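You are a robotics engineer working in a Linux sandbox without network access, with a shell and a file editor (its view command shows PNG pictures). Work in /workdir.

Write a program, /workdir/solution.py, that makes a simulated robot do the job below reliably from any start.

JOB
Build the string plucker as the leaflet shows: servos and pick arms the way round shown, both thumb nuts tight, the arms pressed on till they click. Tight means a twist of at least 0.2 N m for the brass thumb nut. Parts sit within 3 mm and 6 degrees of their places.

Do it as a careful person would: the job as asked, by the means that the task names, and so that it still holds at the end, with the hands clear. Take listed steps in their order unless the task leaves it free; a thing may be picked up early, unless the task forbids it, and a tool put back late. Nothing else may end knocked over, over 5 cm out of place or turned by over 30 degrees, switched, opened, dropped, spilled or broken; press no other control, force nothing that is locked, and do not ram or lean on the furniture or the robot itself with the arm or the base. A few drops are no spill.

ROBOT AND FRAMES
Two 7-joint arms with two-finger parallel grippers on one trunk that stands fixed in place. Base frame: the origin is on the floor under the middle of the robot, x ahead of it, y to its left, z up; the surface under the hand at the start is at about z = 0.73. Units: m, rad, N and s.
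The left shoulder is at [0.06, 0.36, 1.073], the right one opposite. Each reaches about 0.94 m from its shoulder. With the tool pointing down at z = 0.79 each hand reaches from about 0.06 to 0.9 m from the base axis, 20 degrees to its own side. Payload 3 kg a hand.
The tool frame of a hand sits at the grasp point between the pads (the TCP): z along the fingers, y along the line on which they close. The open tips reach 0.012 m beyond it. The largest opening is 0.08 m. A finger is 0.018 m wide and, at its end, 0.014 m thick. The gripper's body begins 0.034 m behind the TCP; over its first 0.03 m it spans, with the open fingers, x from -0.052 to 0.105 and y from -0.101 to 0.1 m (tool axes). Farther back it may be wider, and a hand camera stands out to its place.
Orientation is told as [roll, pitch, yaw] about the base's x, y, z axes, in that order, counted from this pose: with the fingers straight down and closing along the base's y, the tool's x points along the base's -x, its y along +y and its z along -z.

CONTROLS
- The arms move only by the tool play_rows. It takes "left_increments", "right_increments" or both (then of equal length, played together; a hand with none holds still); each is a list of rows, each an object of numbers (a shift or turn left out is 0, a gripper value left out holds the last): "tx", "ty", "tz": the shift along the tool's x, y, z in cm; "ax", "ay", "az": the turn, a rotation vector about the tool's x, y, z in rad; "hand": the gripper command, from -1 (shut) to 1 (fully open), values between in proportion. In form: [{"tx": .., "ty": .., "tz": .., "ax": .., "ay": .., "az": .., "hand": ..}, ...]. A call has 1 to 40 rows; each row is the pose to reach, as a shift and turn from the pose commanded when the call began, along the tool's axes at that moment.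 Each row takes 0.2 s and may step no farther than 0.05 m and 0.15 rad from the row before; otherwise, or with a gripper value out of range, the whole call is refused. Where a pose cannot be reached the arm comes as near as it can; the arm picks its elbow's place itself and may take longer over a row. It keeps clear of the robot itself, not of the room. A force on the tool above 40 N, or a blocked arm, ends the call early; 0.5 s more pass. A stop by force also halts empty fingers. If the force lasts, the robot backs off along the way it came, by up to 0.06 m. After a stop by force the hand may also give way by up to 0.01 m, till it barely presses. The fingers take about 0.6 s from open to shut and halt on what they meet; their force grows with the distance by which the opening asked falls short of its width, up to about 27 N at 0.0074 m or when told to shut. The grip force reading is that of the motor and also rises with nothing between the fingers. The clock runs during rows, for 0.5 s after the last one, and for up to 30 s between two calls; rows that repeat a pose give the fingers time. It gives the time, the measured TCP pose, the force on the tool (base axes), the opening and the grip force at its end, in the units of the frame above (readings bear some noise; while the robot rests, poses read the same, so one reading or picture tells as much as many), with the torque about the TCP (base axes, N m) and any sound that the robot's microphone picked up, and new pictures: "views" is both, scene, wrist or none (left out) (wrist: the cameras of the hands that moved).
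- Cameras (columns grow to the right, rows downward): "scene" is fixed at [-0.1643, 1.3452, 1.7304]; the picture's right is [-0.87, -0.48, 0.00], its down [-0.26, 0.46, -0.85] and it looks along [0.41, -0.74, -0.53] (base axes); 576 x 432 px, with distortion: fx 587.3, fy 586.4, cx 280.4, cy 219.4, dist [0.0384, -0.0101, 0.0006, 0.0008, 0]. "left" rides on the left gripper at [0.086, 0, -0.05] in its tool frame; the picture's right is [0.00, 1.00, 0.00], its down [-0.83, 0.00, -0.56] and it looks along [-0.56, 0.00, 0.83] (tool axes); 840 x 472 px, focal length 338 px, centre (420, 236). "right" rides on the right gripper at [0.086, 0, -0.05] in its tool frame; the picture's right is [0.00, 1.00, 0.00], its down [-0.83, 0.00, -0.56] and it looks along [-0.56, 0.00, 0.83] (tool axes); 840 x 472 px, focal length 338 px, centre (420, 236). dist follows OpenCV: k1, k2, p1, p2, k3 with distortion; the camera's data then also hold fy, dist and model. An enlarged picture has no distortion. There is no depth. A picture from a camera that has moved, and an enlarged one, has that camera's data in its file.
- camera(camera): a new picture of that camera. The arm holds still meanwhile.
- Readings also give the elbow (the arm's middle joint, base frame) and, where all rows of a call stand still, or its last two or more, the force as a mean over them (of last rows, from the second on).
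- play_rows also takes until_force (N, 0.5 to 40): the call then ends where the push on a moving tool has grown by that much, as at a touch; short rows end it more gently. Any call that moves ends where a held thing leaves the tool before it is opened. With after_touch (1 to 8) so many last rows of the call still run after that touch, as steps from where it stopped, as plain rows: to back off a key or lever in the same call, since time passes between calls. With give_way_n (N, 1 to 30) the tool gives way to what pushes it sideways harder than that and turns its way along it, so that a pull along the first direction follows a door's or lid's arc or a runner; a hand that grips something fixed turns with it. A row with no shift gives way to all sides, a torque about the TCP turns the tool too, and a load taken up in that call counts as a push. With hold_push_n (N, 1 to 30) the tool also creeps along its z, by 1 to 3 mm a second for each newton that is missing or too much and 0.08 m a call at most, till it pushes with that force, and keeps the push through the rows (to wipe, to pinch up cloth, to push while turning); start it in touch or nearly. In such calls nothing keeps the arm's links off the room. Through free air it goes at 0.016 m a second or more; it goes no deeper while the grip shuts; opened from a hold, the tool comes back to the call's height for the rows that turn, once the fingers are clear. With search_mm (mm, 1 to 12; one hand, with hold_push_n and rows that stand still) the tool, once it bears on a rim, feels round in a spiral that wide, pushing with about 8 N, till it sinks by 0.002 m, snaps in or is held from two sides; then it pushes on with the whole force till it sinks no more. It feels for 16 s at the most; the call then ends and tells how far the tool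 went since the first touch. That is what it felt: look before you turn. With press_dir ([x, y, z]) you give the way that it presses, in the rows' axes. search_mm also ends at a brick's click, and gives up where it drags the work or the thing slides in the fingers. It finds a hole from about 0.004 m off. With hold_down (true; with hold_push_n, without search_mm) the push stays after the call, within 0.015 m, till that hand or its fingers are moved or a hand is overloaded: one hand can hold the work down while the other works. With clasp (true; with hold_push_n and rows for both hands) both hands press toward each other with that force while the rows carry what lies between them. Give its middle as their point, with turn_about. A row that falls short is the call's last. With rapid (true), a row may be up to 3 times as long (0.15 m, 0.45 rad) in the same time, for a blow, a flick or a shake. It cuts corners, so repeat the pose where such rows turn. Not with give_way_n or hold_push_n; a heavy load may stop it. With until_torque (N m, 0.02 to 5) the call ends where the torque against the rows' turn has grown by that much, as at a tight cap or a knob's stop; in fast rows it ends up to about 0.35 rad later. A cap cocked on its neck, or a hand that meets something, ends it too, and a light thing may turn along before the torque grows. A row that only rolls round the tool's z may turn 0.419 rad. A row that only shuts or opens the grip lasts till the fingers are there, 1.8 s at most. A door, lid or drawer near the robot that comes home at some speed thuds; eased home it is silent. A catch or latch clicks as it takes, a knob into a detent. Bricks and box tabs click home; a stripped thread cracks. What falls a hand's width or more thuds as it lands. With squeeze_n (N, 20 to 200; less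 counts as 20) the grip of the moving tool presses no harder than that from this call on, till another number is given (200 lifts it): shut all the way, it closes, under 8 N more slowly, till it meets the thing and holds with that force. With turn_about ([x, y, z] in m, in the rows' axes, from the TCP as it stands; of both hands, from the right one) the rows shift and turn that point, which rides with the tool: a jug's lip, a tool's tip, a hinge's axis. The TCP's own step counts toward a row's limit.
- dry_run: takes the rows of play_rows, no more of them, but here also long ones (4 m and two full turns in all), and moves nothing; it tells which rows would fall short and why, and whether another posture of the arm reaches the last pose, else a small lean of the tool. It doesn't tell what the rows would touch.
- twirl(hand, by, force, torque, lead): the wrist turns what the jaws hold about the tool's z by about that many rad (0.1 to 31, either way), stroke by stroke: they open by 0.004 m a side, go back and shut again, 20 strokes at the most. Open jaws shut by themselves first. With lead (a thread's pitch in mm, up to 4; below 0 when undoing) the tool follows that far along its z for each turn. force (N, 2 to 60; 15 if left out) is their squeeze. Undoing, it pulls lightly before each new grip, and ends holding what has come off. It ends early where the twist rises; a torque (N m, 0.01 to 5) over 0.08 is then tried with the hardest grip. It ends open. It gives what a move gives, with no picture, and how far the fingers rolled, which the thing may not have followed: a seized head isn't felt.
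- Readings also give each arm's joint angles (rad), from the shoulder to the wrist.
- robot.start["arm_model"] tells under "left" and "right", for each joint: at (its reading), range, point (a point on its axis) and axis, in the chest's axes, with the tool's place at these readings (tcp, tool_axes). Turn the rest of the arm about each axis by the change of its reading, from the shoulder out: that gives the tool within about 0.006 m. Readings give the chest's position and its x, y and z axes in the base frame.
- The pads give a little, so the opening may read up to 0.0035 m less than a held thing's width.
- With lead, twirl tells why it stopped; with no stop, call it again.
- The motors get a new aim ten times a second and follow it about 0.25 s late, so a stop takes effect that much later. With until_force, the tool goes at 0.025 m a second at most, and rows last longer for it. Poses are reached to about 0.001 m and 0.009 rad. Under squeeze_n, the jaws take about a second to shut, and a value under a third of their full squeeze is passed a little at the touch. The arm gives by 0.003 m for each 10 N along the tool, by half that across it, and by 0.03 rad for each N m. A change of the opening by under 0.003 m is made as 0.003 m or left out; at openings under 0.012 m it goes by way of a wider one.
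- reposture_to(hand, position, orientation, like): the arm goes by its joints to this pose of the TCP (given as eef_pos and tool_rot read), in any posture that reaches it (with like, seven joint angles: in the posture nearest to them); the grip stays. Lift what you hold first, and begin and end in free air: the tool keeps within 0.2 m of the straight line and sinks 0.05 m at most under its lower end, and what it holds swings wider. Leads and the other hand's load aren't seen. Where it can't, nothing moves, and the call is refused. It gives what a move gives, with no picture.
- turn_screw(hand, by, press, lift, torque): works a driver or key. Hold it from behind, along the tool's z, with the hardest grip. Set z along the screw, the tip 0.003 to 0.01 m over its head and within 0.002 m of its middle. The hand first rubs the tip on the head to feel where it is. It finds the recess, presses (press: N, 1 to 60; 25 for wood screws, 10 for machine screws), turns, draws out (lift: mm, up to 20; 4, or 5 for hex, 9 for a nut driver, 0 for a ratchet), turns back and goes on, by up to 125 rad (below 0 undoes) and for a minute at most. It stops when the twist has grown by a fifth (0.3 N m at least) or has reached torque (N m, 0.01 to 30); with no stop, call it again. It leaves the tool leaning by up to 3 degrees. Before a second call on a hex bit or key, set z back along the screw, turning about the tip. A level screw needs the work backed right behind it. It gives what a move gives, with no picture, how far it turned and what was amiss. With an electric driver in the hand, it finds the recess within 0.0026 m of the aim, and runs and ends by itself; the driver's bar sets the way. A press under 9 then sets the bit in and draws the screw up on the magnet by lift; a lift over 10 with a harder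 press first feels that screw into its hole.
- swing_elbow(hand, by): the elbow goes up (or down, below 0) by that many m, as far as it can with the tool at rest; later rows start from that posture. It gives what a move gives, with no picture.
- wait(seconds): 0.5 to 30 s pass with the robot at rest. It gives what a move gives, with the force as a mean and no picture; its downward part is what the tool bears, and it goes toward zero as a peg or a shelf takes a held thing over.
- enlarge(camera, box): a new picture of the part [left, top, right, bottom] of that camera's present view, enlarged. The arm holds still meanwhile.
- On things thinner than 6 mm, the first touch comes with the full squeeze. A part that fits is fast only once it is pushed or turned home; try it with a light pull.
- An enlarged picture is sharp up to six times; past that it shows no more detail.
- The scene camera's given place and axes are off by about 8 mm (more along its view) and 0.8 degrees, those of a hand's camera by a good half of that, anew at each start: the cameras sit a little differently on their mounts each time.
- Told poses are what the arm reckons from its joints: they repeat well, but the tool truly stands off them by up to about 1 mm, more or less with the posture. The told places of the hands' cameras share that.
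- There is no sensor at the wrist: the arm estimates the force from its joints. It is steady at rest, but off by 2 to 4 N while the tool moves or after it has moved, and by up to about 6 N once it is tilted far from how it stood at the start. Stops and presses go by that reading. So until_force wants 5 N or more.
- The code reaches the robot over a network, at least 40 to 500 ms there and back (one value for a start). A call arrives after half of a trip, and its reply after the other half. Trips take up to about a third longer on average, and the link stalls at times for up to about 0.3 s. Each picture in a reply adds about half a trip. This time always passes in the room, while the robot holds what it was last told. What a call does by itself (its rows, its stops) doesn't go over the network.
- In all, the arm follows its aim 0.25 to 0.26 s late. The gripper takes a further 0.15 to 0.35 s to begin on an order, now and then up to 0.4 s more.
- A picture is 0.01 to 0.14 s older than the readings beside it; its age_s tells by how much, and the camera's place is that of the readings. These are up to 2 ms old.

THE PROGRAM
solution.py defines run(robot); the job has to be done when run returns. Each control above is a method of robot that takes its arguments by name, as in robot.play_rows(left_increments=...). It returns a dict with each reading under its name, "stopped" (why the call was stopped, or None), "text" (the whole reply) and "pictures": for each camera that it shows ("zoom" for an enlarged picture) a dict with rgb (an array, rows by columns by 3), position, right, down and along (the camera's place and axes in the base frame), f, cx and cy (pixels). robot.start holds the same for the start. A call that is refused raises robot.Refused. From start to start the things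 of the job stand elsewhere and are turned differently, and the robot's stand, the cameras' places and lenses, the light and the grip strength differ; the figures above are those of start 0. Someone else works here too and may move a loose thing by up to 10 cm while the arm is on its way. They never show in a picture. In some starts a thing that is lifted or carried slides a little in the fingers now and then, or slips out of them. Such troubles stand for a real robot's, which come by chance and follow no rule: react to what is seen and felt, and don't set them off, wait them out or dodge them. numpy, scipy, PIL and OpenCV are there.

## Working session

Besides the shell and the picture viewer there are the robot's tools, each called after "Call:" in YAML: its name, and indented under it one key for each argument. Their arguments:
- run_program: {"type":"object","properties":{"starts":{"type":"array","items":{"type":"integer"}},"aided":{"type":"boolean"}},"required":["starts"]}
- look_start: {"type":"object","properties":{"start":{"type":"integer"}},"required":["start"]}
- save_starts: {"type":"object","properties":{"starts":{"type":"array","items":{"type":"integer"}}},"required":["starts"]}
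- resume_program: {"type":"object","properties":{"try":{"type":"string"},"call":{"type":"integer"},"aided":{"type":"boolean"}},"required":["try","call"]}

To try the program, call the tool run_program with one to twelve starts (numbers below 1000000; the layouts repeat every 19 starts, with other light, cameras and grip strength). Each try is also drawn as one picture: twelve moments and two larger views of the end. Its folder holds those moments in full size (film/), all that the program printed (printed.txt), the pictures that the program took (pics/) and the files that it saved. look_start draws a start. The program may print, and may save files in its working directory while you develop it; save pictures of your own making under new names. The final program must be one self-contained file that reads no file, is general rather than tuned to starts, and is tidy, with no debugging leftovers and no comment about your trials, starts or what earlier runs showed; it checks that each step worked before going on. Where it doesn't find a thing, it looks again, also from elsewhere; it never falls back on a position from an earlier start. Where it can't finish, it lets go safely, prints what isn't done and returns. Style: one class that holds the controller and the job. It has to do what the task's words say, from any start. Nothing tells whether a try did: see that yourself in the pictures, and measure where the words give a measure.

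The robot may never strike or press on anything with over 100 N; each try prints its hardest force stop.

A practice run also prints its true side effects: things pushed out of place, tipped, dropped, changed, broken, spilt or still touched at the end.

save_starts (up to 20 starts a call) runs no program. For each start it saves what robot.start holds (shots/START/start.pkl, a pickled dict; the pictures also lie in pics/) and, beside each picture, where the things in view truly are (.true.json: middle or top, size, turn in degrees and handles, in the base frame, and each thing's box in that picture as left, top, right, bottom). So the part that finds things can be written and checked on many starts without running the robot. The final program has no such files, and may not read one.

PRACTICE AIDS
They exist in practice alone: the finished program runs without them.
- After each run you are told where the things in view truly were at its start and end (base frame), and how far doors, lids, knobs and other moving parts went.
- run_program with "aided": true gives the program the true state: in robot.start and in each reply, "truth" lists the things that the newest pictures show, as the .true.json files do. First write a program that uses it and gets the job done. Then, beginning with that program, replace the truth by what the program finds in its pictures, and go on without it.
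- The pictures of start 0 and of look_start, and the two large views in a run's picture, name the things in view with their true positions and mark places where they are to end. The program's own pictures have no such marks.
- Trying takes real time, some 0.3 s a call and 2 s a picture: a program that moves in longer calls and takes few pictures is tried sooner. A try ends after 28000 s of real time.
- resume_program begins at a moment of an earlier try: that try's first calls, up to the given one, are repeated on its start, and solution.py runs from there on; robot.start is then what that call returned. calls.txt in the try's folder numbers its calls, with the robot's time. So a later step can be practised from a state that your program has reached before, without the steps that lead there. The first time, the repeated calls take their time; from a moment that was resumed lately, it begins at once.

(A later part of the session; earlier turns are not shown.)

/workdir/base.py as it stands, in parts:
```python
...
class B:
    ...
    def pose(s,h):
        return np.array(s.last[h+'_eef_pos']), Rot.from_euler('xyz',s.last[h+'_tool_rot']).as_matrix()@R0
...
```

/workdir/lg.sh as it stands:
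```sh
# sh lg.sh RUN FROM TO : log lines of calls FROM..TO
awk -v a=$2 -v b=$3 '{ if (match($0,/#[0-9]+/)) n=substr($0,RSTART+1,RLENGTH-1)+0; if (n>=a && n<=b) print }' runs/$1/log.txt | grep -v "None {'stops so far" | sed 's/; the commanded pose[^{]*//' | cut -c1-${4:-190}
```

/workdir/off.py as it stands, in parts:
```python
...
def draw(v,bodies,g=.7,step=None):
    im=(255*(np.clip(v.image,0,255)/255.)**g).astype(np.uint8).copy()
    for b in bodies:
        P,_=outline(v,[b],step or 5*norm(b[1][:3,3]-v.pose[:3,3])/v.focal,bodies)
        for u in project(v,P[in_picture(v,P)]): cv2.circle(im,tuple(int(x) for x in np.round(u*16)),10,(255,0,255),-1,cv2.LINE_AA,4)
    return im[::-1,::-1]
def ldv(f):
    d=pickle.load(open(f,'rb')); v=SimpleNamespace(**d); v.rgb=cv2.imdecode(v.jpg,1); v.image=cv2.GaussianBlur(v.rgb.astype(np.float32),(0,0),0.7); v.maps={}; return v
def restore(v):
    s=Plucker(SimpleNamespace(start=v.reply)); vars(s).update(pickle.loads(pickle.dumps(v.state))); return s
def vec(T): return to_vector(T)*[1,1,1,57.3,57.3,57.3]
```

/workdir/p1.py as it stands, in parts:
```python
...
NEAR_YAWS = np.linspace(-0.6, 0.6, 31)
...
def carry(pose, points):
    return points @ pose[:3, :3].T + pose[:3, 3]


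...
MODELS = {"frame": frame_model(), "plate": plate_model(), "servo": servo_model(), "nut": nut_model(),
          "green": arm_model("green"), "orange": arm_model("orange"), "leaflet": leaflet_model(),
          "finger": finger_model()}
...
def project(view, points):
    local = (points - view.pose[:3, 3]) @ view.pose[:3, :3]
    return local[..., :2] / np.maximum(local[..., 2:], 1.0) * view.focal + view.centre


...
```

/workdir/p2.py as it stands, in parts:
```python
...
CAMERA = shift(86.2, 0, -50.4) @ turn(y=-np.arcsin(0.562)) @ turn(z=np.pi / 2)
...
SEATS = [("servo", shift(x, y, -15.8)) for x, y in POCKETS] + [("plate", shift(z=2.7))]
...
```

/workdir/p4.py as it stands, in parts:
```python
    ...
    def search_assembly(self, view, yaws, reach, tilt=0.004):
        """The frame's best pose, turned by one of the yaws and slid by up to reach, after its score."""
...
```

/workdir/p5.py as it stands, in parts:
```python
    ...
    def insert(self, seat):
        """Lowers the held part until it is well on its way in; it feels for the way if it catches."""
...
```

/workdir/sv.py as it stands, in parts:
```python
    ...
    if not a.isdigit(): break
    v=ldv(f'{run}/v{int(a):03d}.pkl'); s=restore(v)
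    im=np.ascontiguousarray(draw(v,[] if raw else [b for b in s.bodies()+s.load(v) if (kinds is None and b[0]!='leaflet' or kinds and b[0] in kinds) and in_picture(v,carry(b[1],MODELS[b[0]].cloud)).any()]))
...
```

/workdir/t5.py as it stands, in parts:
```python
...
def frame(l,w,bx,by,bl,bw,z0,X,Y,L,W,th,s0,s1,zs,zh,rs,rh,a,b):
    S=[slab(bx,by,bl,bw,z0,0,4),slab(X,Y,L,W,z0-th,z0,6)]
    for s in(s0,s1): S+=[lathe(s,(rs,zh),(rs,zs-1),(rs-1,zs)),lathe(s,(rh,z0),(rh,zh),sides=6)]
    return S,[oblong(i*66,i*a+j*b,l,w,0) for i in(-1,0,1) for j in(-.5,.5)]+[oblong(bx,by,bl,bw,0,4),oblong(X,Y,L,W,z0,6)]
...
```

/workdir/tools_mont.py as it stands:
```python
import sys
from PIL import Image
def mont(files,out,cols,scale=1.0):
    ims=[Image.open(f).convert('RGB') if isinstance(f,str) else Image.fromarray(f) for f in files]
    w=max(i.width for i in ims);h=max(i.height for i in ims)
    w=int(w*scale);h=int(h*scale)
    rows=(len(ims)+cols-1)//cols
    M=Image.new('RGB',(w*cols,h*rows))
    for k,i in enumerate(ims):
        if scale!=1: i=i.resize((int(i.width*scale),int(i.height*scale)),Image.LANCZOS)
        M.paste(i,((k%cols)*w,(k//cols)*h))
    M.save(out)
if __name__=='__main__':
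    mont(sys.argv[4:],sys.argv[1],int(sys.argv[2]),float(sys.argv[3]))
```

Call:
run_program:
  starts: [100,102,103,104,106,108,109,111,112,113]

```text
start 100: the program ran to its end; ended at 1557 s after 714 calls; force stops 1, the hardest at 40 N; side effects: none; picture: runs/024_start100/film.png
truly, at the start (base frame, m): plucker frame middle [0.739, -0.12, 0.753], turned -96.0 degrees; clamp plate middle [0.873, 0.035, 0.737], turned -89.0 degrees; mini servo middle [0.563, 0.017, 0.749], turned -70.0 degrees; mini servo middle [0.85, 0.243, 0.749], turned 61.0 degrees; mini servo middle [0.641, 0.295, 0.749], turned 104.0 degrees; mini servo middle [0.798, 0.391, 0.749], turned 36.0 degrees; mini servo middle [0.639, 0.169, 0.749], turned 30.0 degrees; mini servo middle [0.771, 0.253, 0.749], turned 60.0 degrees; pick arm middle [0.762, 0.161, 0.743], turned -160.0 degrees; pick arm middle [0.602, -0.083, 0.743], turned 148.0 degrees; pick arm middle [0.601, -0.204, 0.743], turned -47.0 degrees; pick arm middle [0.842, -0.262, 0.743], turned 77.0 degrees; pick arm middle [0.929, -0.205, 0.743], turned 92.0 degrees; pick arm middle [0.731, 0.077, 0.743], turned -10.0 degrees; brass thumb nut middle [0.707, 0.44, 0.737], turned 92.0 degrees; brass thumb nut middle [0.664, 0.094, 0.737], turned 151.0 degrees
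truly, at the end (base frame, m): plucker frame middle [0.736, -0.121, 0.753], turned -96.0 degrees; clamp plate middle [0.739, -0.12, 0.764], turned -96.0 degrees; mini servo middle [0.752, -0.041, 0.758], turned -96.0 degrees; mini servo middle [0.729, -0.172, 0.758], turned -96.0 degrees; mini servo middle [0.721, -0.038, 0.758], turned -96.0 degrees; mini servo middle [0.76, -0.175, 0.758], turned -96.0 degrees; mini servo middle [0.756, -0.108, 0.758], turned -96.0 degrees; mini servo middle [0.725, -0.105, 0.758], turned -96.0 degrees; pick arm middle [0.727, -0.192, 0.785], turned -96.0 degrees; pick arm middle [0.719, -0.058, 0.785], turned -95.0 degrees; pick arm middle [0.723, -0.125, 0.785], turned -95.0 degrees; pick arm middle [0.754, -0.128, 0.785], turned -96.0 degrees; pick arm middle [0.758, -0.195, 0.785], turned -96.0 degrees; pick arm middle [0.75, -0.062, 0.785], turned -96.0 degrees; brass thumb nut middle [0.752, 0.004, 0.769], turned 143.0 degrees; brass thumb nut middle [0.727, -0.246, 0.769], turned -174.0 degrees
Setback: the fingers did not get hold of the servo part.
Setback: the frame has moved.
Setback: the nut part slipped.
Setback: the frame has moved.
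The plucker is built.

start 102: the program ran to its end; ended at 1612 s after 742 calls; force stops 0; side effects: none; picture: runs/024_start102/film.png
truly, at the start (base frame, m): plucker frame middle [0.496, 0.098, 0.753], turned -168.0 degrees; clamp plate middle [0.743, 0.094, 0.737], turned -90.0 degrees; mini servo middle [0.635, 0.219, 0.749], turned 14.0 degrees; mini servo middle [0.628, 0.32, 0.749], turned 145.0 degrees; mini servo middle [0.454, 0.286, 0.749], turned 144.0 degrees; mini servo middle [0.512, 0.355, 0.749], turned -175.0 degrees; mini servo middle [0.798, 0.331, 0.749], turned 4.0 degrees; mini servo middle [0.683, 0.474, 0.749], turned 140.0 degrees; pick arm middle [0.656, -0.162, 0.743], turned 14.0 degrees; pick arm middle [0.579, -0.315, 0.743], turned 84.0 degrees; pick arm middle [0.626, -0.099, 0.743], turned -22.0 degrees; pick arm middle [0.587, -0.217, 0.743], turned 57.0 degrees; pick arm middle [0.604, -0.044, 0.743], turned 154.0 degrees; pick arm middle [0.743, -0.137, 0.743], turned 91.0 degrees; brass thumb nut middle [0.594, 0.268, 0.737], turned 98.0 degrees; brass thumb nut middle [0.699, -0.211, 0.737], turned -103.0 degrees
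truly, at the end (base frame, m): plucker frame middle [0.497, 0.099, 0.753], turned -167.0 degrees; clamp plate middle [0.498, 0.097, 0.764], turned -167.0 degrees; mini servo middle [0.447, 0.091, 0.758], turned -167.0 degrees; mini servo middle [0.454, 0.06, 0.758], turned -167.0 degrees; mini servo middle [0.571, 0.14, 0.758], turned -167.0 degrees; mini servo middle [0.578, 0.109, 0.758], turned -167.0 degrees; mini servo middle [0.509, 0.115, 0.758], turned -167.0 degrees; mini servo middle [0.515, 0.084, 0.758], turned -168.0 degrees; pick arm middle [0.427, 0.086, 0.785], turned -167.0 degrees; pick arm middle [0.489, 0.111, 0.785], turned -167.0 degrees; pick arm middle [0.551, 0.135, 0.785], turned -168.0 degrees; pick arm middle [0.496, 0.08, 0.785], turned -167.0 degrees; pick arm middle [0.558, 0.105, 0.785], turned -169.0 degrees; pick arm middle [0.434, 0.055, 0.785], turned -167.0 degrees; brass thumb nut middle [0.621, 0.124, 0.769], turned -111.0 degrees; brass thumb nut middle [0.375, 0.069, 0.769], turned -67.0 degrees
Setback: the left hand was held up: stopped in row 28 (left hand): the held thing left the tool; the commanded pose is now the measured one.
Setback: the right hand was held up: stopped in row 10 (right hand): the held thing left the tool; the commanded pose is now the measured one.
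The plucker is built.

start 103: the program ran to its end; ended at 1425 s after 593 calls; force stops 0; side effects: none; picture: runs/024_start103/film.png
truly, at the start (base frame, m): plucker frame middle [0.654, -0.081, 0.753], turned -89.0 degrees; clamp plate middle [0.775, -0.09, 0.737], turned -90.0 degrees; mini servo middle [0.526, -0.156, 0.749], turned -25.0 degrees; mini servo middle [0.417, -0.049, 0.749], turned -108.0 degrees; mini servo middle [0.605, 0.121, 0.749], turned -48.0 degrees; mini servo middle [0.536, 0.013, 0.749], turned 102.0 degrees; mini servo middle [0.81, 0.18, 0.749], turned 19.0 degrees; mini servo middle [0.748, 0.158, 0.749], turned -8.0 degrees; pick arm middle [0.555, -0.08, 0.743], turned 83.0 degrees; pick arm middle [0.493, -0.293, 0.743], turned -135.0 degrees; pick arm middle [0.633, -0.287, 0.743], turned -160.0 degrees; pick arm middle [0.563, -0.362, 0.743], turned -24.0 degrees; pick arm middle [0.77, -0.389, 0.743], turned 170.0 degrees; pick arm middle [0.663, -0.503, 0.743], turned 140.0 degrees; brass thumb nut middle [0.684, 0.118, 0.737], turned -151.0 degrees; brass thumb nut middle [0.553, -0.437, 0.737], turned -83.0 degrees
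truly, at the end (base frame, m): plucker frame middle [0.653, -0.081, 0.753], turned -89.0 degrees; clamp plate middle [0.655, -0.081, 0.764], turned -89.0 degrees; mini servo middle [0.683, -0.133, 0.758], turned -89.0 degrees; mini servo middle [0.66, -0.001, 0.758], turned -89.0 degrees; mini servo middle [0.628, -0.002, 0.758], turned -89.0 degrees; mini servo middle [0.671, -0.067, 0.758], turned -89.0 degrees; mini servo middle [0.652, -0.133, 0.758], turned -89.0 degrees; mini servo middle [0.64, -0.068, 0.758], turned -89.0 degrees; pick arm middle [0.652, -0.153, 0.785], turned -90.0 degrees; pick arm middle [0.629, -0.022, 0.785], turned -89.0 degrees; pick arm middle [0.64, -0.088, 0.785], turned -89.0 degrees; pick arm middle [0.66, -0.022, 0.785], turned -89.0 degrees; pick arm middle [0.683, -0.153, 0.785], turned -89.0 degrees; pick arm middle [0.672, -0.087, 0.785], turned -89.0 degrees; brass thumb nut middle [0.654, 0.045, 0.769], turned 79.0 degrees; brass thumb nut middle [0.658, -0.207, 0.769], turned -43.0 degrees
The plucker is built.

start 104: the program ran to its end; ended at 1440 s after 611 calls; force stops 0; side effects: none; picture: runs/024_start104/film.png
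truly, at the start (base frame, m): plucker frame middle [0.758, -0.025, 0.753], turned -87.0 degrees; clamp plate middle [0.875, -0.04, 0.737], turned -90.0 degrees; mini servo middle [0.564, 0.039, 0.749], turned 82.0 degrees; mini servo middle [0.913, 0.219, 0.749], turned -124.0 degrees; mini servo middle [0.648, 0.008, 0.749], turned 6.0 degrees; mini servo middle [0.756, 0.279, 0.749], turned 122.0 degrees; mini servo middle [0.517, 0.15, 0.749], turned 136.0 degrees; mini servo middle [0.725, 0.191, 0.749], turned 155.0 degrees; pick arm middle [0.551, -0.28, 0.743], turned 163.0 degrees; pick arm middle [0.689, -0.241, 0.743], turned 34.0 degrees; pick arm middle [0.586, -0.095, 0.743], turned -123.0 degrees; pick arm middle [0.903, -0.334, 0.743], turned -24.0 degrees; pick arm middle [0.492, -0.096, 0.743], turned -123.0 degrees; pick arm middle [0.752, -0.38, 0.743], turned 52.0 degrees; brass thumb nut middle [0.664, 0.058, 0.737], turned 160.0 degrees; brass thumb nut middle [0.651, -0.033, 0.737], turned 3.0 degrees
truly, at the end (base frame, m): plucker frame middle [0.754, -0.024, 0.753], turned -87.0 degrees; clamp plate middle [0.757, -0.023, 0.764], turned -87.0 degrees; mini servo middle [0.758, 0.057, 0.758], turned -87.0 degrees; mini servo middle [0.755, -0.076, 0.758], turned -87.0 degrees; mini servo middle [0.772, -0.008, 0.758], turned -87.0 degrees; mini servo middle [0.741, -0.01, 0.758], turned -87.0 degrees; mini servo middle [0.786, -0.074, 0.758], turned -87.0 degrees; mini servo middle [0.727, 0.055, 0.758], turned -87.0 degrees; pick arm middle [0.742, -0.03, 0.785], turned -87.0 degrees; pick arm middle [0.756, -0.096, 0.785], turned -86.0 degrees; pick arm middle [0.725, 0.035, 0.785], turned -100.0 degrees; pick arm middle [0.788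, -0.094, 0.785], turned -85.0 degrees; pick arm middle [0.759, 0.037, 0.785], turned -87.0 degrees; pick arm middle [0.773, -0.029, 0.785], turned -87.0 degrees; brass thumb nut middle [0.75, 0.102, 0.769], turned -98.0 degrees; brass thumb nut middle [0.765, -0.149, 0.769], turned -27.0 degrees
The plucker is built.

start 106: the program ran to its end; ended at 1352 s after 582 calls; force stops 0; side effects: none; picture: runs/024_start106/film.png
truly, at the start (base frame, m): plucker frame middle [0.64, 0.013, 0.753], turned -93.0 degrees; clamp plate middle [0.773, 0.003, 0.737], turned -93.0 degrees; mini servo middle [0.544, 0.147, 0.749], turned -2.0 degrees; mini servo middle [0.442, 0.114, 0.749], turned 107.0 degrees; mini servo middle [0.719, 0.334, 0.749], turned 57.0 degrees; mini servo middle [0.48, 0.019, 0.749], turned 70.0 degrees; mini servo middle [0.572, 0.289, 0.749], turned -142.0 degrees; mini servo middle [0.738, 0.248, 0.749], turned -89.0 degrees; pick arm middle [0.771, -0.259, 0.743], turned -179.0 degrees; pick arm middle [0.534, -0.017, 0.743], turned 134.0 degrees; pick arm middle [0.728, -0.364, 0.743], turned -106.0 degrees; pick arm middle [0.586, -0.186, 0.743], turned 37.0 degrees; pick arm middle [0.358, -0.175, 0.743], turned -61.0 degrees; pick arm middle [0.551, -0.306, 0.743], turned -167.0 degrees; brass thumb nut middle [0.68, 0.262, 0.737], turned 175.0 degrees; brass thumb nut middle [0.707, -0.192, 0.737], turned -173.0 degrees
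truly, at the end (base frame, m): plucker frame middle [0.64, 0.015, 0.753], turned -93.0 degrees; clamp plate middle [0.642, 0.015, 0.764], turned -94.0 degrees; mini servo middle [0.635, -0.036, 0.758], turned -93.0 degrees; mini servo middle [0.666, -0.038, 0.758], turned -93.0 degrees; mini servo middle [0.653, 0.095, 0.758], turned -93.0 degrees; mini servo middle [0.66, 0.028, 0.758], turned -93.0 degrees; mini servo middle [0.628, 0.03, 0.758], turned -93.0 degrees; mini servo middle [0.621, 0.097, 0.758], turned -93.0 degrees; pick arm middle [0.62, 0.077, 0.785], turned -93.0 degrees; pick arm middle [0.634, -0.056, 0.785], turned -93.0 degrees; pick arm middle [0.627, 0.01, 0.785], turned -93.0 degrees; pick arm middle [0.665, -0.059, 0.785], turned -94.0 degrees; pick arm middle [0.658, 0.008, 0.785], turned -94.0 degrees; pick arm middle [0.652, 0.075, 0.785], turned -93.0 degrees; brass thumb nut middle [0.65, 0.141, 0.769], turned -15.0 degrees; brass thumb nut middle [0.635, -0.111, 0.769], turned 106.0 degrees
The plucker is built.

start 108: the program ran to its end; ended at 1525 s after 646 calls; force stops 0; side effects: none; picture: runs/024_start108/film.png
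truly, at the start (base frame, m): plucker frame middle [0.572, 0.062, 0.753], turned -155.0 degrees; clamp plate middle [0.823, 0.381, 0.737], turned -179.0 degrees; mini servo middle [0.601, 0.209, 0.749], turned 6.0 degrees; mini servo middle [0.612, 0.318, 0.749], turned -146.0 degrees; mini servo middle [0.806, 0.206, 0.749], turned 129.0 degrees; mini servo middle [0.838, 0.471, 0.749], turned -116.0 degrees; mini servo middle [0.596, 0.39, 0.749], turned -65.0 degrees; mini servo middle [0.481, 0.229, 0.749], turned -9.0 degrees; pick arm middle [0.835, -0.03, 0.743], turned 153.0 degrees; pick arm middle [0.876, -0.184, 0.743], turned 91.0 degrees; pick arm middle [0.682, -0.128, 0.743], turned 127.0 degrees; pick arm middle [0.624, -0.111, 0.743], turned 57.0 degrees; pick arm middle [0.657, 0.229, 0.743], turned -58.0 degrees; pick arm middle [0.761, -0.034, 0.743], turned 28.0 degrees; brass thumb nut middle [0.598, 0.458, 0.737], turned -54.0 degrees; brass thumb nut middle [0.512, -0.081, 0.737], turned 45.0 degrees
truly, at the end (base frame, m): plucker frame middle [0.573, 0.064, 0.753], turned -155.0 degrees; clamp plate middle [0.575, 0.062, 0.764], turned -155.0 degrees; mini servo middle [0.525, 0.045, 0.758], turned -155.0 degrees; mini servo middle [0.65, 0.09, 0.758], turned -155.0 degrees; mini servo middle [0.539, 0.016, 0.758], turned -155.0 degrees; mini servo middle [0.581, 0.082, 0.758], turned -155.0 degrees; mini servo middle [0.594, 0.053, 0.758], turned -155.0 degrees; mini servo middle [0.637, 0.119, 0.758], turned -155.0 degrees; pick arm middle [0.507, 0.036, 0.785], turned -155.0 degrees; pick arm middle [0.563, 0.073, 0.785], turned -155.0 degrees; pick arm middle [0.618, 0.111, 0.785], turned -156.0 degrees; pick arm middle [0.575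, 0.045, 0.785], turned -156.0 degrees; pick arm middle [0.631, 0.082, 0.785], turned -155.0 degrees; pick arm middle [0.52, 0.007, 0.785], turned -155.0 degrees; brass thumb nut middle [0.689, 0.114, 0.769], turned -13.0 degrees; brass thumb nut middle [0.46, 0.008, 0.769], turned 84.0 degrees
Setback: the left hand was held up: stopped in row 8 (left hand): the held thing left the tool; the commanded pose is now the measured one.
The plucker is built.

start 109: the program ran to its end; ended at 1529 s after 718 calls; force stops 0; side effects: none; picture: runs/024_start109/film.png
truly, at the start (base frame, m): plucker frame middle [0.639, 0.006, 0.753], turned -95.0 degrees; clamp plate middle [0.765, -0.063, 0.737], turned -86.0 degrees; mini servo middle [0.492, 0.135, 0.749], turned -43.0 degrees; mini servo middle [0.386, 0.077, 0.749], turned 135.0 degrees; mini servo middle [0.633, 0.348, 0.749], turned 130.0 degrees; mini servo middle [0.533, -0.022, 0.749], turned -96.0 degrees; mini servo middle [0.515, 0.269, 0.749], turned 98.0 degrees; mini servo middle [0.602, 0.22, 0.749], turned -56.0 degrees; pick arm middle [0.83, -0.335, 0.743], turned 63.0 degrees; pick arm middle [0.723, -0.242, 0.743], turned -35.0 degrees; pick arm middle [0.464, -0.248, 0.743], turned -85.0 degrees; pick arm middle [0.648, -0.32, 0.743], turned 20.0 degrees; pick arm middle [0.532, -0.099, 0.743], turned -138.0 degrees; pick arm middle [0.406, -0.267, 0.743], turned -23.0 degrees; brass thumb nut middle [0.782, 0.112, 0.737], turned 97.0 degrees; brass thumb nut middle [0.721, -0.299, 0.737], turned 159.0 degrees
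truly, at the end (base frame, m): plucker frame middle [0.639, 0.007, 0.753], turned -95.0 degrees; clamp plate middle [0.641, 0.007, 0.764], turned -95.0 degrees; mini servo middle [0.627, 0.022, 0.758], turned -95.0 degrees; mini servo middle [0.623, 0.089, 0.758], turned -95.0 degrees; mini servo middle [0.654, 0.086, 0.758], turned -95.0 degrees; mini servo middle [0.663, -0.047, 0.758], turned -95.0 degrees; mini servo middle [0.659, 0.019, 0.758], turned -95.0 degrees; mini servo middle [0.632, -0.044, 0.758], turned -95.0 degrees; pick arm middle [0.63, -0.064, 0.785], turned -95.0 degrees; pick arm middle [0.621, 0.069, 0.785], turned -95.0 degrees; pick arm middle [0.626, 0.002, 0.785], turned -95.0 degrees; pick arm middle [0.657, -0.001, 0.785], turned -96.0 degrees; pick arm middle [0.653, 0.066, 0.785], turned -95.0 degrees; pick arm middle [0.661, -0.067, 0.785], turned -95.0 degrees; brass thumb nut middle [0.653, 0.132, 0.769], turned -175.0 degrees; brass thumb nut middle [0.63, -0.119, 0.769], turned -54.0 degrees
Setback: the left hand was held up: stopped in row 4 (left hand): the held thing left the tool; the commanded pose is now the measured one.
Setback: the nut part does not sit in the fingers as it should.
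Setback: the nut part does not sit in the fingers as it should.
Setback: the left hand was held up: stopped in row 20 (left hand): the held thing left the tool; the commanded pose is now the measured one.
Not done: one green arm sits askew.

start 111: the program ran to its end; ended at 864 s after 353 calls; force stops 0; side effects: none; picture: runs/024_start111/film.png
truly, at the start (base frame, m): plucker frame middle [0.63, -0.057, 0.753], turned 91.0 degrees; clamp plate middle [0.757, -0.113, 0.737], turned -91.0 degrees; mini servo middle [0.669, 0.24, 0.749], turned 140.0 degrees; mini servo middle [0.581, 0.204, 0.749], turned 130.0 degrees; mini servo middle [0.745, 0.196, 0.749], turned 159.0 degrees; mini servo middle [0.643, 0.331, 0.749], turned -87.0 degrees; mini servo middle [0.587, 0.145, 0.749], turned -39.0 degrees; mini servo middle [0.706, 0.306, 0.749], turned -101.0 degrees; pick arm middle [0.675, -0.329, 0.743], turned 6.0 degrees; pick arm middle [0.606, -0.268, 0.743], turned -122.0 degrees; pick arm middle [0.517, 0.034, 0.743], turned -102.0 degrees; pick arm middle [0.539, -0.355, 0.743], turned -97.0 degrees; pick arm middle [0.461, -0.096, 0.743], turned -163.0 degrees; pick arm middle [0.531, -0.064, 0.743], turned -178.0 degrees; brass thumb nut middle [0.743, 0.127, 0.737], turned -1.0 degrees; brass thumb nut middle [0.798, -0.347, 0.737], turned -148.0 degrees
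truly, at the end (base frame, m): plucker frame middle [0.63, -0.057, 0.753], turned 91.0 degrees; clamp plate middle [0.757, -0.113, 0.737], turned -91.0 degrees; mini servo middle [0.601, -0.005, 0.758], turned 91.0 degrees; mini servo middle [0.581, 0.204, 0.749], turned 130.0 degrees; mini servo middle [0.612, -0.071, 0.758], turned 91.0 degrees; mini servo middle [0.655, -0.136, 0.758], turned 91.0 degrees; mini servo middle [0.624, -0.136, 0.758], turned 91.0 degrees; mini servo middle [0.644, -0.071, 0.758], turned 91.0 degrees; pick arm middle [0.675, -0.329, 0.743], turned 6.0 degrees; pick arm middle [0.606, -0.268, 0.743], turned -122.0 degrees; pick arm middle [0.517, 0.034, 0.743], turned -102.0 degrees; pick arm middle [0.539, -0.355, 0.743], turned -97.0 degrees; pick arm middle [0.461, -0.096, 0.743], turned -163.0 degrees; pick arm middle [0.531, -0.064, 0.743], turned -178.0 degrees; brass thumb nut middle [0.743, 0.127, 0.737], turned -1.0 degrees; brass thumb nut middle [0.798, -0.347, 0.737], turned -148.0 degrees
Setback: the frame has moved.
Setback: the frame has moved.
Setback: the fingers did not get hold of the servo part.
Setback: the frame has moved.
Setback: the frame has moved.
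Setback: no servo part is within reach.
Setback: no servo part is within reach.
Setback: no servo part is within reach.
Setback: no servo part is within reach.
Setback: no servo part is within reach.
CRASH

start 112: the program ran to its end; ended at 1487 s after 627 calls; force stops 0; side effects: none; picture: runs/024_start112/film.png
truly, at the start (base frame, m): plucker frame middle [0.717, 0.132, 0.753], turned -91.0 degrees; clamp plate middle [0.825, 0.11, 0.737], turned -90.0 degrees; mini servo middle [0.57, 0.141, 0.749], turned 116.0 degrees; mini servo middle [0.809, 0.402, 0.749], turned 172.0 degrees; mini servo middle [0.705, 0.454, 0.749], turned 175.0 degrees; mini servo middle [0.79, 0.34, 0.749], turned 123.0 degrees; mini servo middle [0.554, 0.305, 0.749], turned 104.0 degrees; mini servo middle [0.509, 0.37, 0.749], turned 166.0 degrees; pick arm middle [0.619, 0.177, 0.743], turned 91.0 degrees; pick arm middle [0.782, -0.079, 0.743], turned 65.0 degrees; pick arm middle [0.691, -0.06, 0.743], turned -145.0 degrees; pick arm middle [0.602, 0.016, 0.743], turned 38.0 degrees; pick arm middle [0.665, -0.149, 0.743], turned -127.0 degrees; pick arm middle [0.593, -0.104, 0.743], turned 157.0 degrees; brass thumb nut middle [0.503, 0.077, 0.737], turned -62.0 degrees; brass thumb nut middle [0.668, -0.278, 0.737], turned 0.0 degrees
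truly, at the end (base frame, m): plucker frame middle [0.716, 0.132, 0.753], turned -92.0 degrees; clamp plate middle [0.718, 0.132, 0.764], turned -92.0 degrees; mini servo middle [0.704, 0.146, 0.758], turned -92.0 degrees; mini servo middle [0.735, 0.145, 0.758], turned -92.0 degrees; mini servo middle [0.712, 0.08, 0.758], turned -92.0 degrees; mini servo middle [0.743, 0.079, 0.758], turned -92.0 degrees; pick arm middle [0.711, 0.059, 0.785], turned -92.0 degrees; pick arm middle [0.703, 0.126, 0.785], turned -92.0 degrees; pick arm middle [0.743, 0.059, 0.785], turned -92.0 degrees; pick arm middle [0.735, 0.124, 0.785], turned -92.0 degrees; brass thumb nut middle [0.714, 0.006, 0.769], turned -32.0 degrees; purple lead middle [0.771, 0.672, 0.76]
The plucker is built.

start 113: the program ran to its end; ended at 1370 s after 603 calls; force stops 0; side effects: none; picture: runs/024_start113/film.png
truly, at the start (base frame, m): plucker frame middle [0.555, -0.109, 0.753], turned 177.0 degrees; clamp plate middle [0.775, -0.04, 0.737], turned -90.0 degrees; mini servo middle [0.452, 0.015, 0.749], turned -7.0 degrees; mini servo middle [0.745, 0.281, 0.749], turned -45.0 degrees; mini servo middle [0.584, 0.062, 0.749], turned 139.0 degrees; mini servo middle [0.636, 0.375, 0.749], turned 171.0 degrees; mini servo middle [0.714, 0.222, 0.749], turned 7.0 degrees; mini servo middle [0.588, 0.012, 0.749], turned -15.0 degrees; pick arm middle [0.746, -0.26, 0.743], turned 117.0 degrees; pick arm middle [0.69, 0.026, 0.743], turned 7.0 degrees; pick arm middle [0.534, -0.204, 0.743], turned 36.0 degrees; pick arm middle [0.612, -0.279, 0.743], turned -28.0 degrees; pick arm middle [0.803, -0.287, 0.743], turned 117.0 degrees; pick arm middle [0.683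, -0.283, 0.743], turned 52.0 degrees; brass thumb nut middle [0.375, 0.081, 0.737], turned 76.0 degrees; brass thumb nut middle [0.595, -0.228, 0.737], turned -127.0 degrees
truly, at the end (base frame, m): plucker frame middle [0.553, -0.109, 0.753], turned 176.0 degrees; clamp plate middle [0.553, -0.111, 0.764], turned 176.0 degrees; mini servo middle [0.502, -0.102, 0.758], turned 176.0 degrees; mini servo middle [0.566, -0.128, 0.758], turned 176.0 degrees; mini servo middle [0.633, -0.122, 0.758], turned 176.0 degrees; mini servo middle [0.5, -0.134, 0.758], turned 176.0 degrees; mini servo middle [0.568, -0.096, 0.758], turned 176.0 degrees; mini servo middle [0.635, -0.09, 0.758], turned 176.0 degrees; pick arm middle [0.548, -0.095, 0.785], turned 176.0 degrees; pick arm middle [0.615, -0.089, 0.785], turned 175.0 degrees; pick arm middle [0.482, -0.101, 0.785], turned 176.0 degrees; pick arm middle [0.613, -0.12, 0.785], turned 177.0 degrees; pick arm middle [0.48, -0.133, 0.785], turned 176.0 degrees; pick arm middle [0.546, -0.126, 0.785], turned 176.0 degrees; brass thumb nut middle [0.428, -0.103, 0.769], turned 133.0 degrees; brass thumb nut middle [0.679, -0.12, 0.769], turned 123.0 degrees
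The plucker is built.
```

```bash
cd /workdir; sh lg.sh 024_start111 0 260 170 | grep -v "swing\|lined\|inserted\| load "| head -90
```

```text
  #18 frame [0.26, 0.62, 0.65, 0.66, 0.65, 0.66, 0.65, 0.66, 0.65, 0.66] [-1.67  8.55 -1.6  -2.79  0.06  0.13]
  #23 frame [0.39, 0.96] [ 0.52 -7.93 -0.02  2.39  0.17 -0.68]
bearings cpu 20.51 [625.58 -71.47 754.19   0.02  -0.07  90.57] [838.66 -43.58 734.19   0.12   3.62   1.17] [array([-5.49,  0.68,  6.92,  0.19,  0.19,  0.35]), array([-2.1
#23 t=60 0 s(697,303,137)0.74 left cost 2.45 w 32 tilt 0 False cpu 22.19
  #25 pick False s(704,305,-101)0.85 z 729.82 False
#25 t=78 0 s(586,143,-39)0.83 left cost 2.59 w 32 tilt 0 False cpu 24.08
  #31 pick True s(585,143,-39)0.85 z 729.16 [-0.05  0.   -0.21 -0.27 -0.3   0.07]
  #33 frame [0.91, 0.91] [-0.19 -0.68  0.38  0.01  0.05  0.11]
  #36 frame [0.91, 0.91] [ 0.05 -0.15  0.21 -0.08  0.04  0.02]
   #44 play_rows stopped in row 4 (left hand): it sank and bears again, or is held from two sides{'the left tool went since the first touch': [-0.0001, 0.0007, -0.0146]}
  #47 frame [0.89, 0.88] [ 0.09  0.06 -0.19  0.07  0.02  0.01]
  #47 inspect [0.91, 0.93, 0.93, 0.36, 0.45] [ 0.3  -0.16  0.07  0.19 -0.07 -0.39] True
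#47 t=122 1 s(744,194,158)0.88 left cost 2.28 w 32 tilt 0 False cpu 26.25
  #53 pick True s(743,194,158)0.88 z 729.27 [-0.22  0.    0.09  0.23 -0.11 -0.04]
  #55 frame [0.89, 0.89] [ 0.01  0.33 -0.19 -0.   -0.28 -0.06]
  #58 frame [0.94, 0.94] [-0.24  0.1  -0.06  0.03 -0.01 -0.05]
  #67 frame [0.89, 0.89] [ 0.24  0.03  0.17 -0.04 -0.04  0.03]
  #67 inspect [0.91, 0.89, 0.92, 0.45, 0.34] [-0.33  0.25 -0.41 -0.6   0.2   0.25] True
#67 t=158 2 s(667,239,139)0.87 left cost 3.38 w 32 tilt 0 False cpu 28.55
  #74 pick True s(667,238,139)0.87 z 729.37 [ 0.21  0.    0.19 -0.03 -0.09  0.17]
  #76 frame [0.96, 0.96] [-0.06 -0.05  0.24 -0.09  0.05 -0.02]
  #79 frame [0.97, 0.97] [-0.4   0.05 -0.22  0.01  0.03 -0.  ]
  #88 frame [0.93, 0.93] [ 0.29 -0.03 -0.16  0.03 -0.01  0.01]
  #88 inspect [0.91, 0.9, 0.89, 0.47, 0.27] [-0.02  0.29 -1.15 -0.58 -0.02 -0.32] True
#88 t=194 3 s(704,304,-101)0.83 left cost 5.62 w 16 tilt 0 [440.    39.76 730.     0.     0.    90.01] cpu 33.09
  #95 pick True s(704,304,-101)0.89 z 729.75 [-0.3   0.   -0.22  0.1  -0.23 -0.22]
#101 t=233 3 s(440,39,89)1.00 right cost 1.59 w 32 tilt 0 False cpu 34.63
  #110 pick True s(442,36,87)0.75 z 727.09 [-0.52  0.    1.89  0.27 -0.23 -0.08]
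  #112 frame [0.29, 0.48] [ 0.  0.  0.  0.  0. -0.]
  #112 relocated [627.8  -75.95 746.1   -3.7    3.04  91.34]
!! #112 line_up the frame has moved [0.55, 0.84, 0.58, 0.84]
!! #112 mount_part the frame has moved [0.55, 0.84, 0.58, 0.84]
  #116 frame [0.33, 0.52, 0.84, 0.84, 0.84, 0.84, 0.84, 0.84, 0.77, 0.84] [ 0.  0.  0.  0. -0. -0.]
  #116 relocated [627.72 -76.02 746.08  -3.78   2.92  91.42]
!! #116 line_up the frame has moved [0.84, 0.84, 0.77, 0.84]
!! #116 mount_part the frame has moved [0.84, 0.84, 0.77, 0.84]
#123 t=282 3 s(441,37,87)1.00 right cost 1.58 w 32 tilt 0 False cpu 39.2
!! #132 pick the fingers did not get hold of the servo part [0.86, 0.37, 0.82, 0.63]
!! #132 mount_part the fingers did not get hold of the servo part [0.86, 0.37, 0.82, 0.63]
#134 t=307 3 s(642,330,-87)0.86 left cost 5.68 w 43 tilt None [495.73 159.97 730.04   0.03  -0.18 -90.01] cpu 47.37
  #141 pick True s(642,330,-87)0.85 z 729.66 [-0.24 -0.    0.01 -0.04  0.12 -0.04]
#146 t=341 3 s(496,159,-89)1.00 left cost 2.37 w 32 tilt 0 False cpu 49.07
  #152 pick True s(495,157,-89)0.88 z 729.28 [-0.13  0.   -0.57 -0.12  0.18 -0.3 ]
  #154 frame [0.91, 0.91] [ 4.09  1.05  9.11  0.24 -4.2  -0.79]
  #157 frame [0.93, 0.93] [ 0.01  0.25 -0.    0.46  0.12 -0.16]
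  #166 frame [0.86, 0.86] [-0.26 -0.18 -0.17 -0.42 -0.1   0.09]
  #166 inspect [0.91, 0.9, 0.9, 0.42, 0.43] [ 0.04 -0.27 -0.48  0.81  0.2   0.09] True
#166 t=384 4 s(440,30,82)0.85 right cost 6.24 w 32 tilt 0 False cpu 51.17
  #175 pick True s(443,27,81)0.75 z 727.23 [-0.14  0.    1.89  0.06  0.08 -0.26]
  #177 frame [0.36, 0.45] [0. 0. 0. 0. 0. 0.]
  #177 relocated [628.89 -75.94 751.63  -3.71   3.14  91.43]
!! #177 line_up the frame has moved [0.89, 0.89, 0.89, 0.89]
!! #177 mount_part the frame has moved [0.89, 0.89, 0.89, 0.89]
  #181 frame [0.52, 0.88] [-0.23  0.08 -0.31 -0.07 -0.1   0.05]
  #184 frame [0.43, 0.95] [ 2.02  0.45 -0.07  0.14 -0.13 -0.14]
  #190 frame [0.47, 0.59, 0.87, 0.88, 0.87, 0.88, 0.88, 0.87, 0.46, 0.87] [0. 0. 0. 0. 0. 0.]
  #190 relocated [628.71 -76.78 751.44  -3.68   3.08  91.56]
!! #190 inspect the frame has moved [0.88, 0.87, 0.46, 0.87]
!! #190 mount_part the frame has moved [0.88, 0.87, 0.46, 0.87]
  #194 frame [0.57, 0.89] [-0.2  -0.19  0.12  0.06 -0.11 -0.07]
  #194 inspect [0.84, 0.82, 0.67, 0.49, 0.6] [-0.29  0.08 -0.51 -0.46  0.67  1.62] True
!! #225 choose no servo part is within reach [1.0, 0.41, 0.35, 0.42]
!! #225 mount_part no servo part is within reach [1.0, 0.41, 0.35, 0.42]
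!! #257 choose no servo part is within reach [0.35, 0.38, 1.0, 0.47]
!! #257 mount_part no servo part is within reach [0.35, 0.38, 1.0, 0.47]
```

```bash
cd /workdir && sh lg.sh 024_start104 500 620 150 | grep -v "swing\|frame \[\|snap"
```

```text
  #502 pick True g(529,-51,-135)0.88 z 729.89 [ 0.2  -0.   -0.28  0.05  0.36 -0.07]
  #504 load [0.97, 0.97, 0.97, 0.96, 0.97] [ 0.55  0.07 -0.77 -0.02  0.83 -0.24] op 13.0
  #507 load [0.98, 0.98, 0.98, 0.99, 0.99] [ 0.57  0.04 -0.86 -0.05  0.73 -0.25] op 13.0
  #512 lined [-0.23  0.6   5.76  0.2   0.18  0.15]
  #513 inserted 2.76
  #516 inspect [0.95, 0.96, 0.96, 0.41, 0.41] [ 0.97 -0.25  1.98 -0.46 -0.28  1.3 ] False
  #522 press 27 right lean 0.01 True
  #523 inspect [0.9, 0.91, 0.92, 0.54, 0.48] [ 0.83  0.06  1.25 -0.16 -0.12  1.44] True
#523 t=1291 12 o(592,-83,-122)0.94 left cost 2.95 w 14 tilt 0 False cpu 84.81
  #530 pick True o(593,-84,-123)0.86 z 729.29 [-0.49  0.    0.01 -0.08 -0.12  0.2 ]
  #532 load [0.93, 0.45, 0.49, 0.49, 0.49] [-0.35  0.13 -0.33 -0.29 -0.18  0.92] op 13.0
  #535 load [0.99, 0.52, 0.96, 0.63, 0.89] [-0.37  0.03 -0.35 -0.34  0.03  0.43] op 13.0
  #539 lined [-0.02 -0.19  6.56 -0.26 -0.15 -0.07]
  #540 inserted 2.36
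  #543 inspect [0.73, 0.73, 0.72, 0.62, 0.6] [-1.02  0.1   2.34  0.89  0.16  0.61] False
  #551 press 27 left lean 0.01 True
  #552 inspect [0.81, 0.81, 0.81, 0.44, 0.53] [-1.01 -0.03  1.12 -0.97 -0.33  0.62] True
#552 t=1338 13 o(561,-281,164)0.74 right cost 2.39 w 14 tilt 0 False cpu 88.16
  #559 pick True o(562,-283,163)0.89 z 729.49 [-0.59  0.   -0.   -0.14  0.27  0.35]
  #561 load [0.95, 0.95, 0.95, 0.94, 0.86] [-0.03  0.   -0.74 -0.02  0.46  1.26] op 13.0
  #564 load [0.99, 0.99, 0.99, 0.99, 0.99] [-0.06  0.01 -0.74  0.01  0.44  1.24] op 13.0
  #568 lined [-0.16  0.03  6.34  0.05 -0.19  0.1 ]
  #569 inserted 2.15
  #572 inspect [0.97, 0.97, 0.98, 0.64, 0.54] [1.07 0.19 3.1  0.1  0.06 0.02] False
  #580 press 27 right lean 0.01 True
  #581 inspect [0.97, 0.97, 0.97, 0.56, 0.54] [ 0.41  0.13  1.2  -0.08 -0.05  0.12] True
#581 t=1385 14 o(678,-246,33)0.89 right cost 4.11 w 14 tilt 0 False cpu 91.43
  #589 pick True o(679,-247,33)0.94 z 729.69 [ 0.05  0.   -0.27  0.3   0.14  0.35]
  #591 load [0.98, 0.71, 0.64, 0.85, 0.78] [-0.17  0.08 -0.98  0.3   0.45  0.23] op 13.0
  #594 load [0.98, 0.84, 0.85, 0.75, 0.85] [ 0.33  0.08 -1.34  0.05  0.36  0.12] op 13.0
  #599 lined [-0.04 -0.8   5.73 -0.14 -0.28  0.04]
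  #600 inserted 2.54
  #603 inspect [0.87, 0.89, 0.87, 0.52, 0.54] [-0.19 -0.08  2.04 -0.    0.28  0.93] False
  #609 press 27 right lean 0.00 True
  #610 inspect [0.97, 0.98, 0.97, 0.46, 0.47] [ 0.01 -0.97  1.39  0.86  0.76  0.4 ] True
```

```bash
cd /workdir && export OPENBLAS_NUM_THREADS=1 && grep bearings runs/024*/log.txt | sed 's/.*start//; s/array//g' | cut -c1-250; cat > cr.py <<'E'
"""python cr.py RUN SEAT n1 n2 ... : crops round a seat, upright in the picture"""
from off import *
run=glob.glob('runs/'+sys.argv[1])[0]; k,seat=SEATS[int(sys.argv[2])]; ims=[]
for a in sys.argv[3:]:
    v=ldv(f'{run}/v{int(a):03d}.pkl'); s=restore(v); P=carry(s.frame@seat,MODELS[k].middle)
    c=project(v,P); r=40*v.focal/norm(P-v.pose[:3,3]); z=150/r
    im=(255*(v.rgb/255.)**.7).astype(np.uint8)
    im=np.ascontiguousarray(cv2.warpAffine(im,np.array([[z,0,150-z*c[0]],[0,z,150-z*c[1]]]),(300,300))[::-1,::-1])
    cv2.putText(im,a,(5,25),0,.8,(255,255,0),2); ims.append(im)
mont(ims,'v/a.png',4,1)
E
python cr.py 024_start104 12 535 543 552 561 572 581 603 610
```

```text
100/log.txt:bearings cpu 20.39 [ 743.87 -109.23  754.21   -0.15    0.06  -95.68] [940.73  51.52 732.85   0.95   0.29   2.57] [([ 0.11,  1.23, -9.17,  0.06,  0.27,  0.14]), ([ 0.95,  0.39,  1.24, -0.19,  0.22,  0.32])] p(873,46,-89)0.89 s(563,15,-69)0
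102/log.txt:bearings cpu 18.71 [ 508.99   97.09  754.48    0.04   -0.09 -167.75] [835.04  68.34 732.32   0.42   1.02   0.6 ] [([ 0.51, -4.03,  1.24, -0.49, -0.02, -0.01]), ([ 1.09,  3.45,  4.66,  0.02, -0.69, -0.18])] p(741,107,-90)0.94 s(452,285,143
103/log.txt:bearings cpu 18.46 [655.07 -66.28 754.43   0.1    0.04 -88.61] [ 838.06 -109.71  732.77   -0.43    0.41    0.75] [([ 1.82,  2.67, -0.47,  0.18,  0.2 ,  0.44]), ([-2.69, -0.47,  0.13, -0.28, -0.07,  0.16])] p(773,-75,-90)0.95 s(526,-156,-2
104/log.txt:bearings cpu 35.66 [760.11 -10.82 753.52  -0.05   0.08 -87.26] [938.7  -53.8  731.2    0.15   0.11   0.47] [([-3.2 , -4.74, -4.28,  0.34,  0.29, -0.39]), ([ 0.7 ,  0.85, -6.3 ,  0.42,  0.53, -0.48])] s(516,149,134)0.70 s(647,9,-174)0.78 s
106/log.txt:bearings cpu 16.26 [644.91  27.23 754.02   0.01   0.12 -93.27] [836.92  18.8  734.85   0.01   3.3    0.35] [([ 3.11, -6.84, -7.78,  0.17,  0.25, -0.14]), ([-4.23, -5.41,  8.32,  0.21,  0.23,  0.31])] p(775,16,-92)0.95 s(569,289,-140)0.76 
108/log.txt:bearings cpu 14.82 [ 584.99   63.85  754.32   -0.09    0.16 -155.37] [883.43 111.06 730.55   1.08  -0.12   1.15] [([ 4.02,  1.4 , -5.69,  0.16, -0.27, -0.08]), ([ 9.  ,  0.56, -1.96,  0.13, -0.03,  0.1 ])] p(835,378,-179)0.90 s(480,227,-9
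109/log.txt:bearings cpu 18.62 [641.67  21.59 753.62  -0.05   0.08 -94.72] [831.38 -37.8  734.81   0.5    3.26   1.16] [([ 1.25, -3.18, -0.2 , -0.09,  0.32, -0.11]), ([ 4.96, -0.86, -4.38,  0.39,  0.41,  0.09])] p(762,-47,-86)0.94 s(383,78,135)0.70 s
111/log.txt:bearings cpu 20.51 [625.58 -71.47 754.19   0.02  -0.07  90.57] [838.66 -43.58 734.19   0.12   3.62   1.17] [([-5.49,  0.68,  6.92,  0.19,  0.19,  0.35]), ([-2.14, -0.13,  5.08, -4.22, -0.06, -0.4 ])] p(758,-86,86)0.74 s(586,198,-39)0.72 s
112/log.txt:bearings cpu 15.45 [722.42 144.76 754.52   0.06   0.04 -91.2 ] [890.9   91.81 730.29   1.    -0.44   2.21] [([-0.87,  3.09, -1.6 ,  0.29,  0.32, -0.14]), ([-2.02, -1.29, -6.5 ,  0.39,  0.18,  0.02])] p(827,122,-90)0.92 s(509,369,165)0.69 
113/log.txt:bearings cpu 19.33 [ 568.81 -114.18  754.91    0.34    0.01  176.37] [826.88 -42.5  733.16  -0.02   3.91   0.07] [([-2.34, -0.51,  2.3 ,  0.33, -0.11,  0.32]), ([-0.91,  3.73, -2.82,  0.36, -0.34,  0.97])] p(775,-29,-90)0.94 s(450,11,-7)0
```

View /workdir/v/a.png

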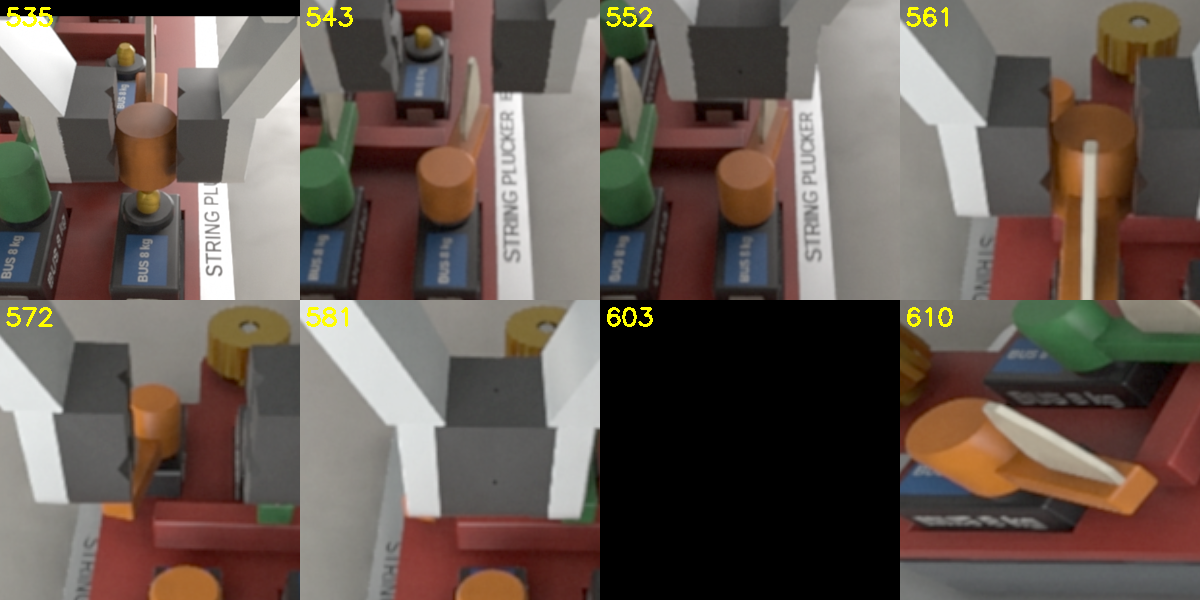

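```bash
cd /workdir && export OPENBLAS_NUM_THREADS=1 && ls runs/024_start111/v0[012]*; grep bearings runs/024_start111/log.txt | cut -c230-; cat > /tmp/t.py <<'E'
import sys; sys.path.insert(0,'.')
from off import *
ims=[]
for n in (16,18):
    v=ldv(f'runs/024_start111/v{n:03d}.pkl'); s=restore(v); print(vec(s.frame),[vec(m@inv(CAMERA)) for m in s.mount.values()])
    sc,p=s.search_assembly(v,[0],15,.02); print(n,sc,vec(p))
    ims.append(np.ascontiguousarray(draw(v,[('frame',p)])))
    sc,p=s.search_assembly(v,NEAR_YAWS,120,.02); print(n,sc,vec(p))
mont(ims,'v/a.png',2,.9)
E
python /tmp/t.py
```

```text
runs/024_start111/v003.pkl
runs/024_start111/v005.pkl
runs/024_start111/v007.pkl
runs/024_start111/v010.pkl
runs/024_start111/v012.pkl
runs/024_start111/v014.pkl
runs/024_start111/v016.pkl
runs/024_start111/v018.pkl
runs/024_start111/v021.pkl
runs/024_start111/v023.pkl
runs/024_start111/v025.pkl
runs/024_start111/v027.pkl
(586,198,-39)0.72 s(586,143,-39)0.83 s(642,329,-87)0.78 s(668,237,139)0.74 s(697,303,137)0.74 s(744,193,160)0.77 n(741,124,0)0.96 g(571,517,-167)0.54 g(470,-92,-162)0.82 g(541,-63,-178)0.85 o(579,462,-167)0.58 o(517,44,-103)0.92 o(731,633,-91)0.42 n(795,-349,0)0.93 g(537,-346,-97)0.70 o(659,-330,7)0.88 o(609,-257,-121)0.84 s(666,271,138)0.64 s(745,226,161)0.64 s(705,349,-97)0.53 n(755,153,0)0.78 n(790,-294,0)0.55 o(660,-306,6)0.76 s(758,255,164)0.59 n(753,176,0)0.73 n(784,-328,0)0.70 g(535,-319,-99)0.81 s(597,262,125)0.52 s(776,249,153)0.56 s(601,192,-37)0.60 n(767,169,0)0.82 o(525,82,-103)0.81 s(590,171,-39)0.56 s(766,234,153)0.54 n(770,-302,0)0.52 s(727,173,150)0.55 s(654,225,132)0.67 s(629,317,-90)0.71 n(723,110,0)0.57
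[626.19 -70.33 755.42   0.49   0.08  91.12] [array([-5.52,  0.59,  6.89,  0.  ,  0.  ,  0.04]), array([-2.39, -0.06,  1.96,  0.  , -0.  , -0.14])]
16 0.8113207547169812 [628.08 -70.94 754.53   0.44  -0.02  91.28]
16 0.8113207547169812 [628.08 -70.94 754.53   0.44  -0.02  91.28]
[626.19 -70.33 755.42   0.49   0.08  91.12] [array([-5.52,  0.59,  6.89,  0.  ,  0.  ,  0.04]), array([-2.39, -0.06,  1.96,  0.  , -0.  , -0.14])]
18 0.6737103791174642 [626.89 -72.04 757.16  -6.85  -6.94  90.84]
18 0.6745341614906832 [626.89 -72.04 757.16  -6.86  -6.94  90.84]
```

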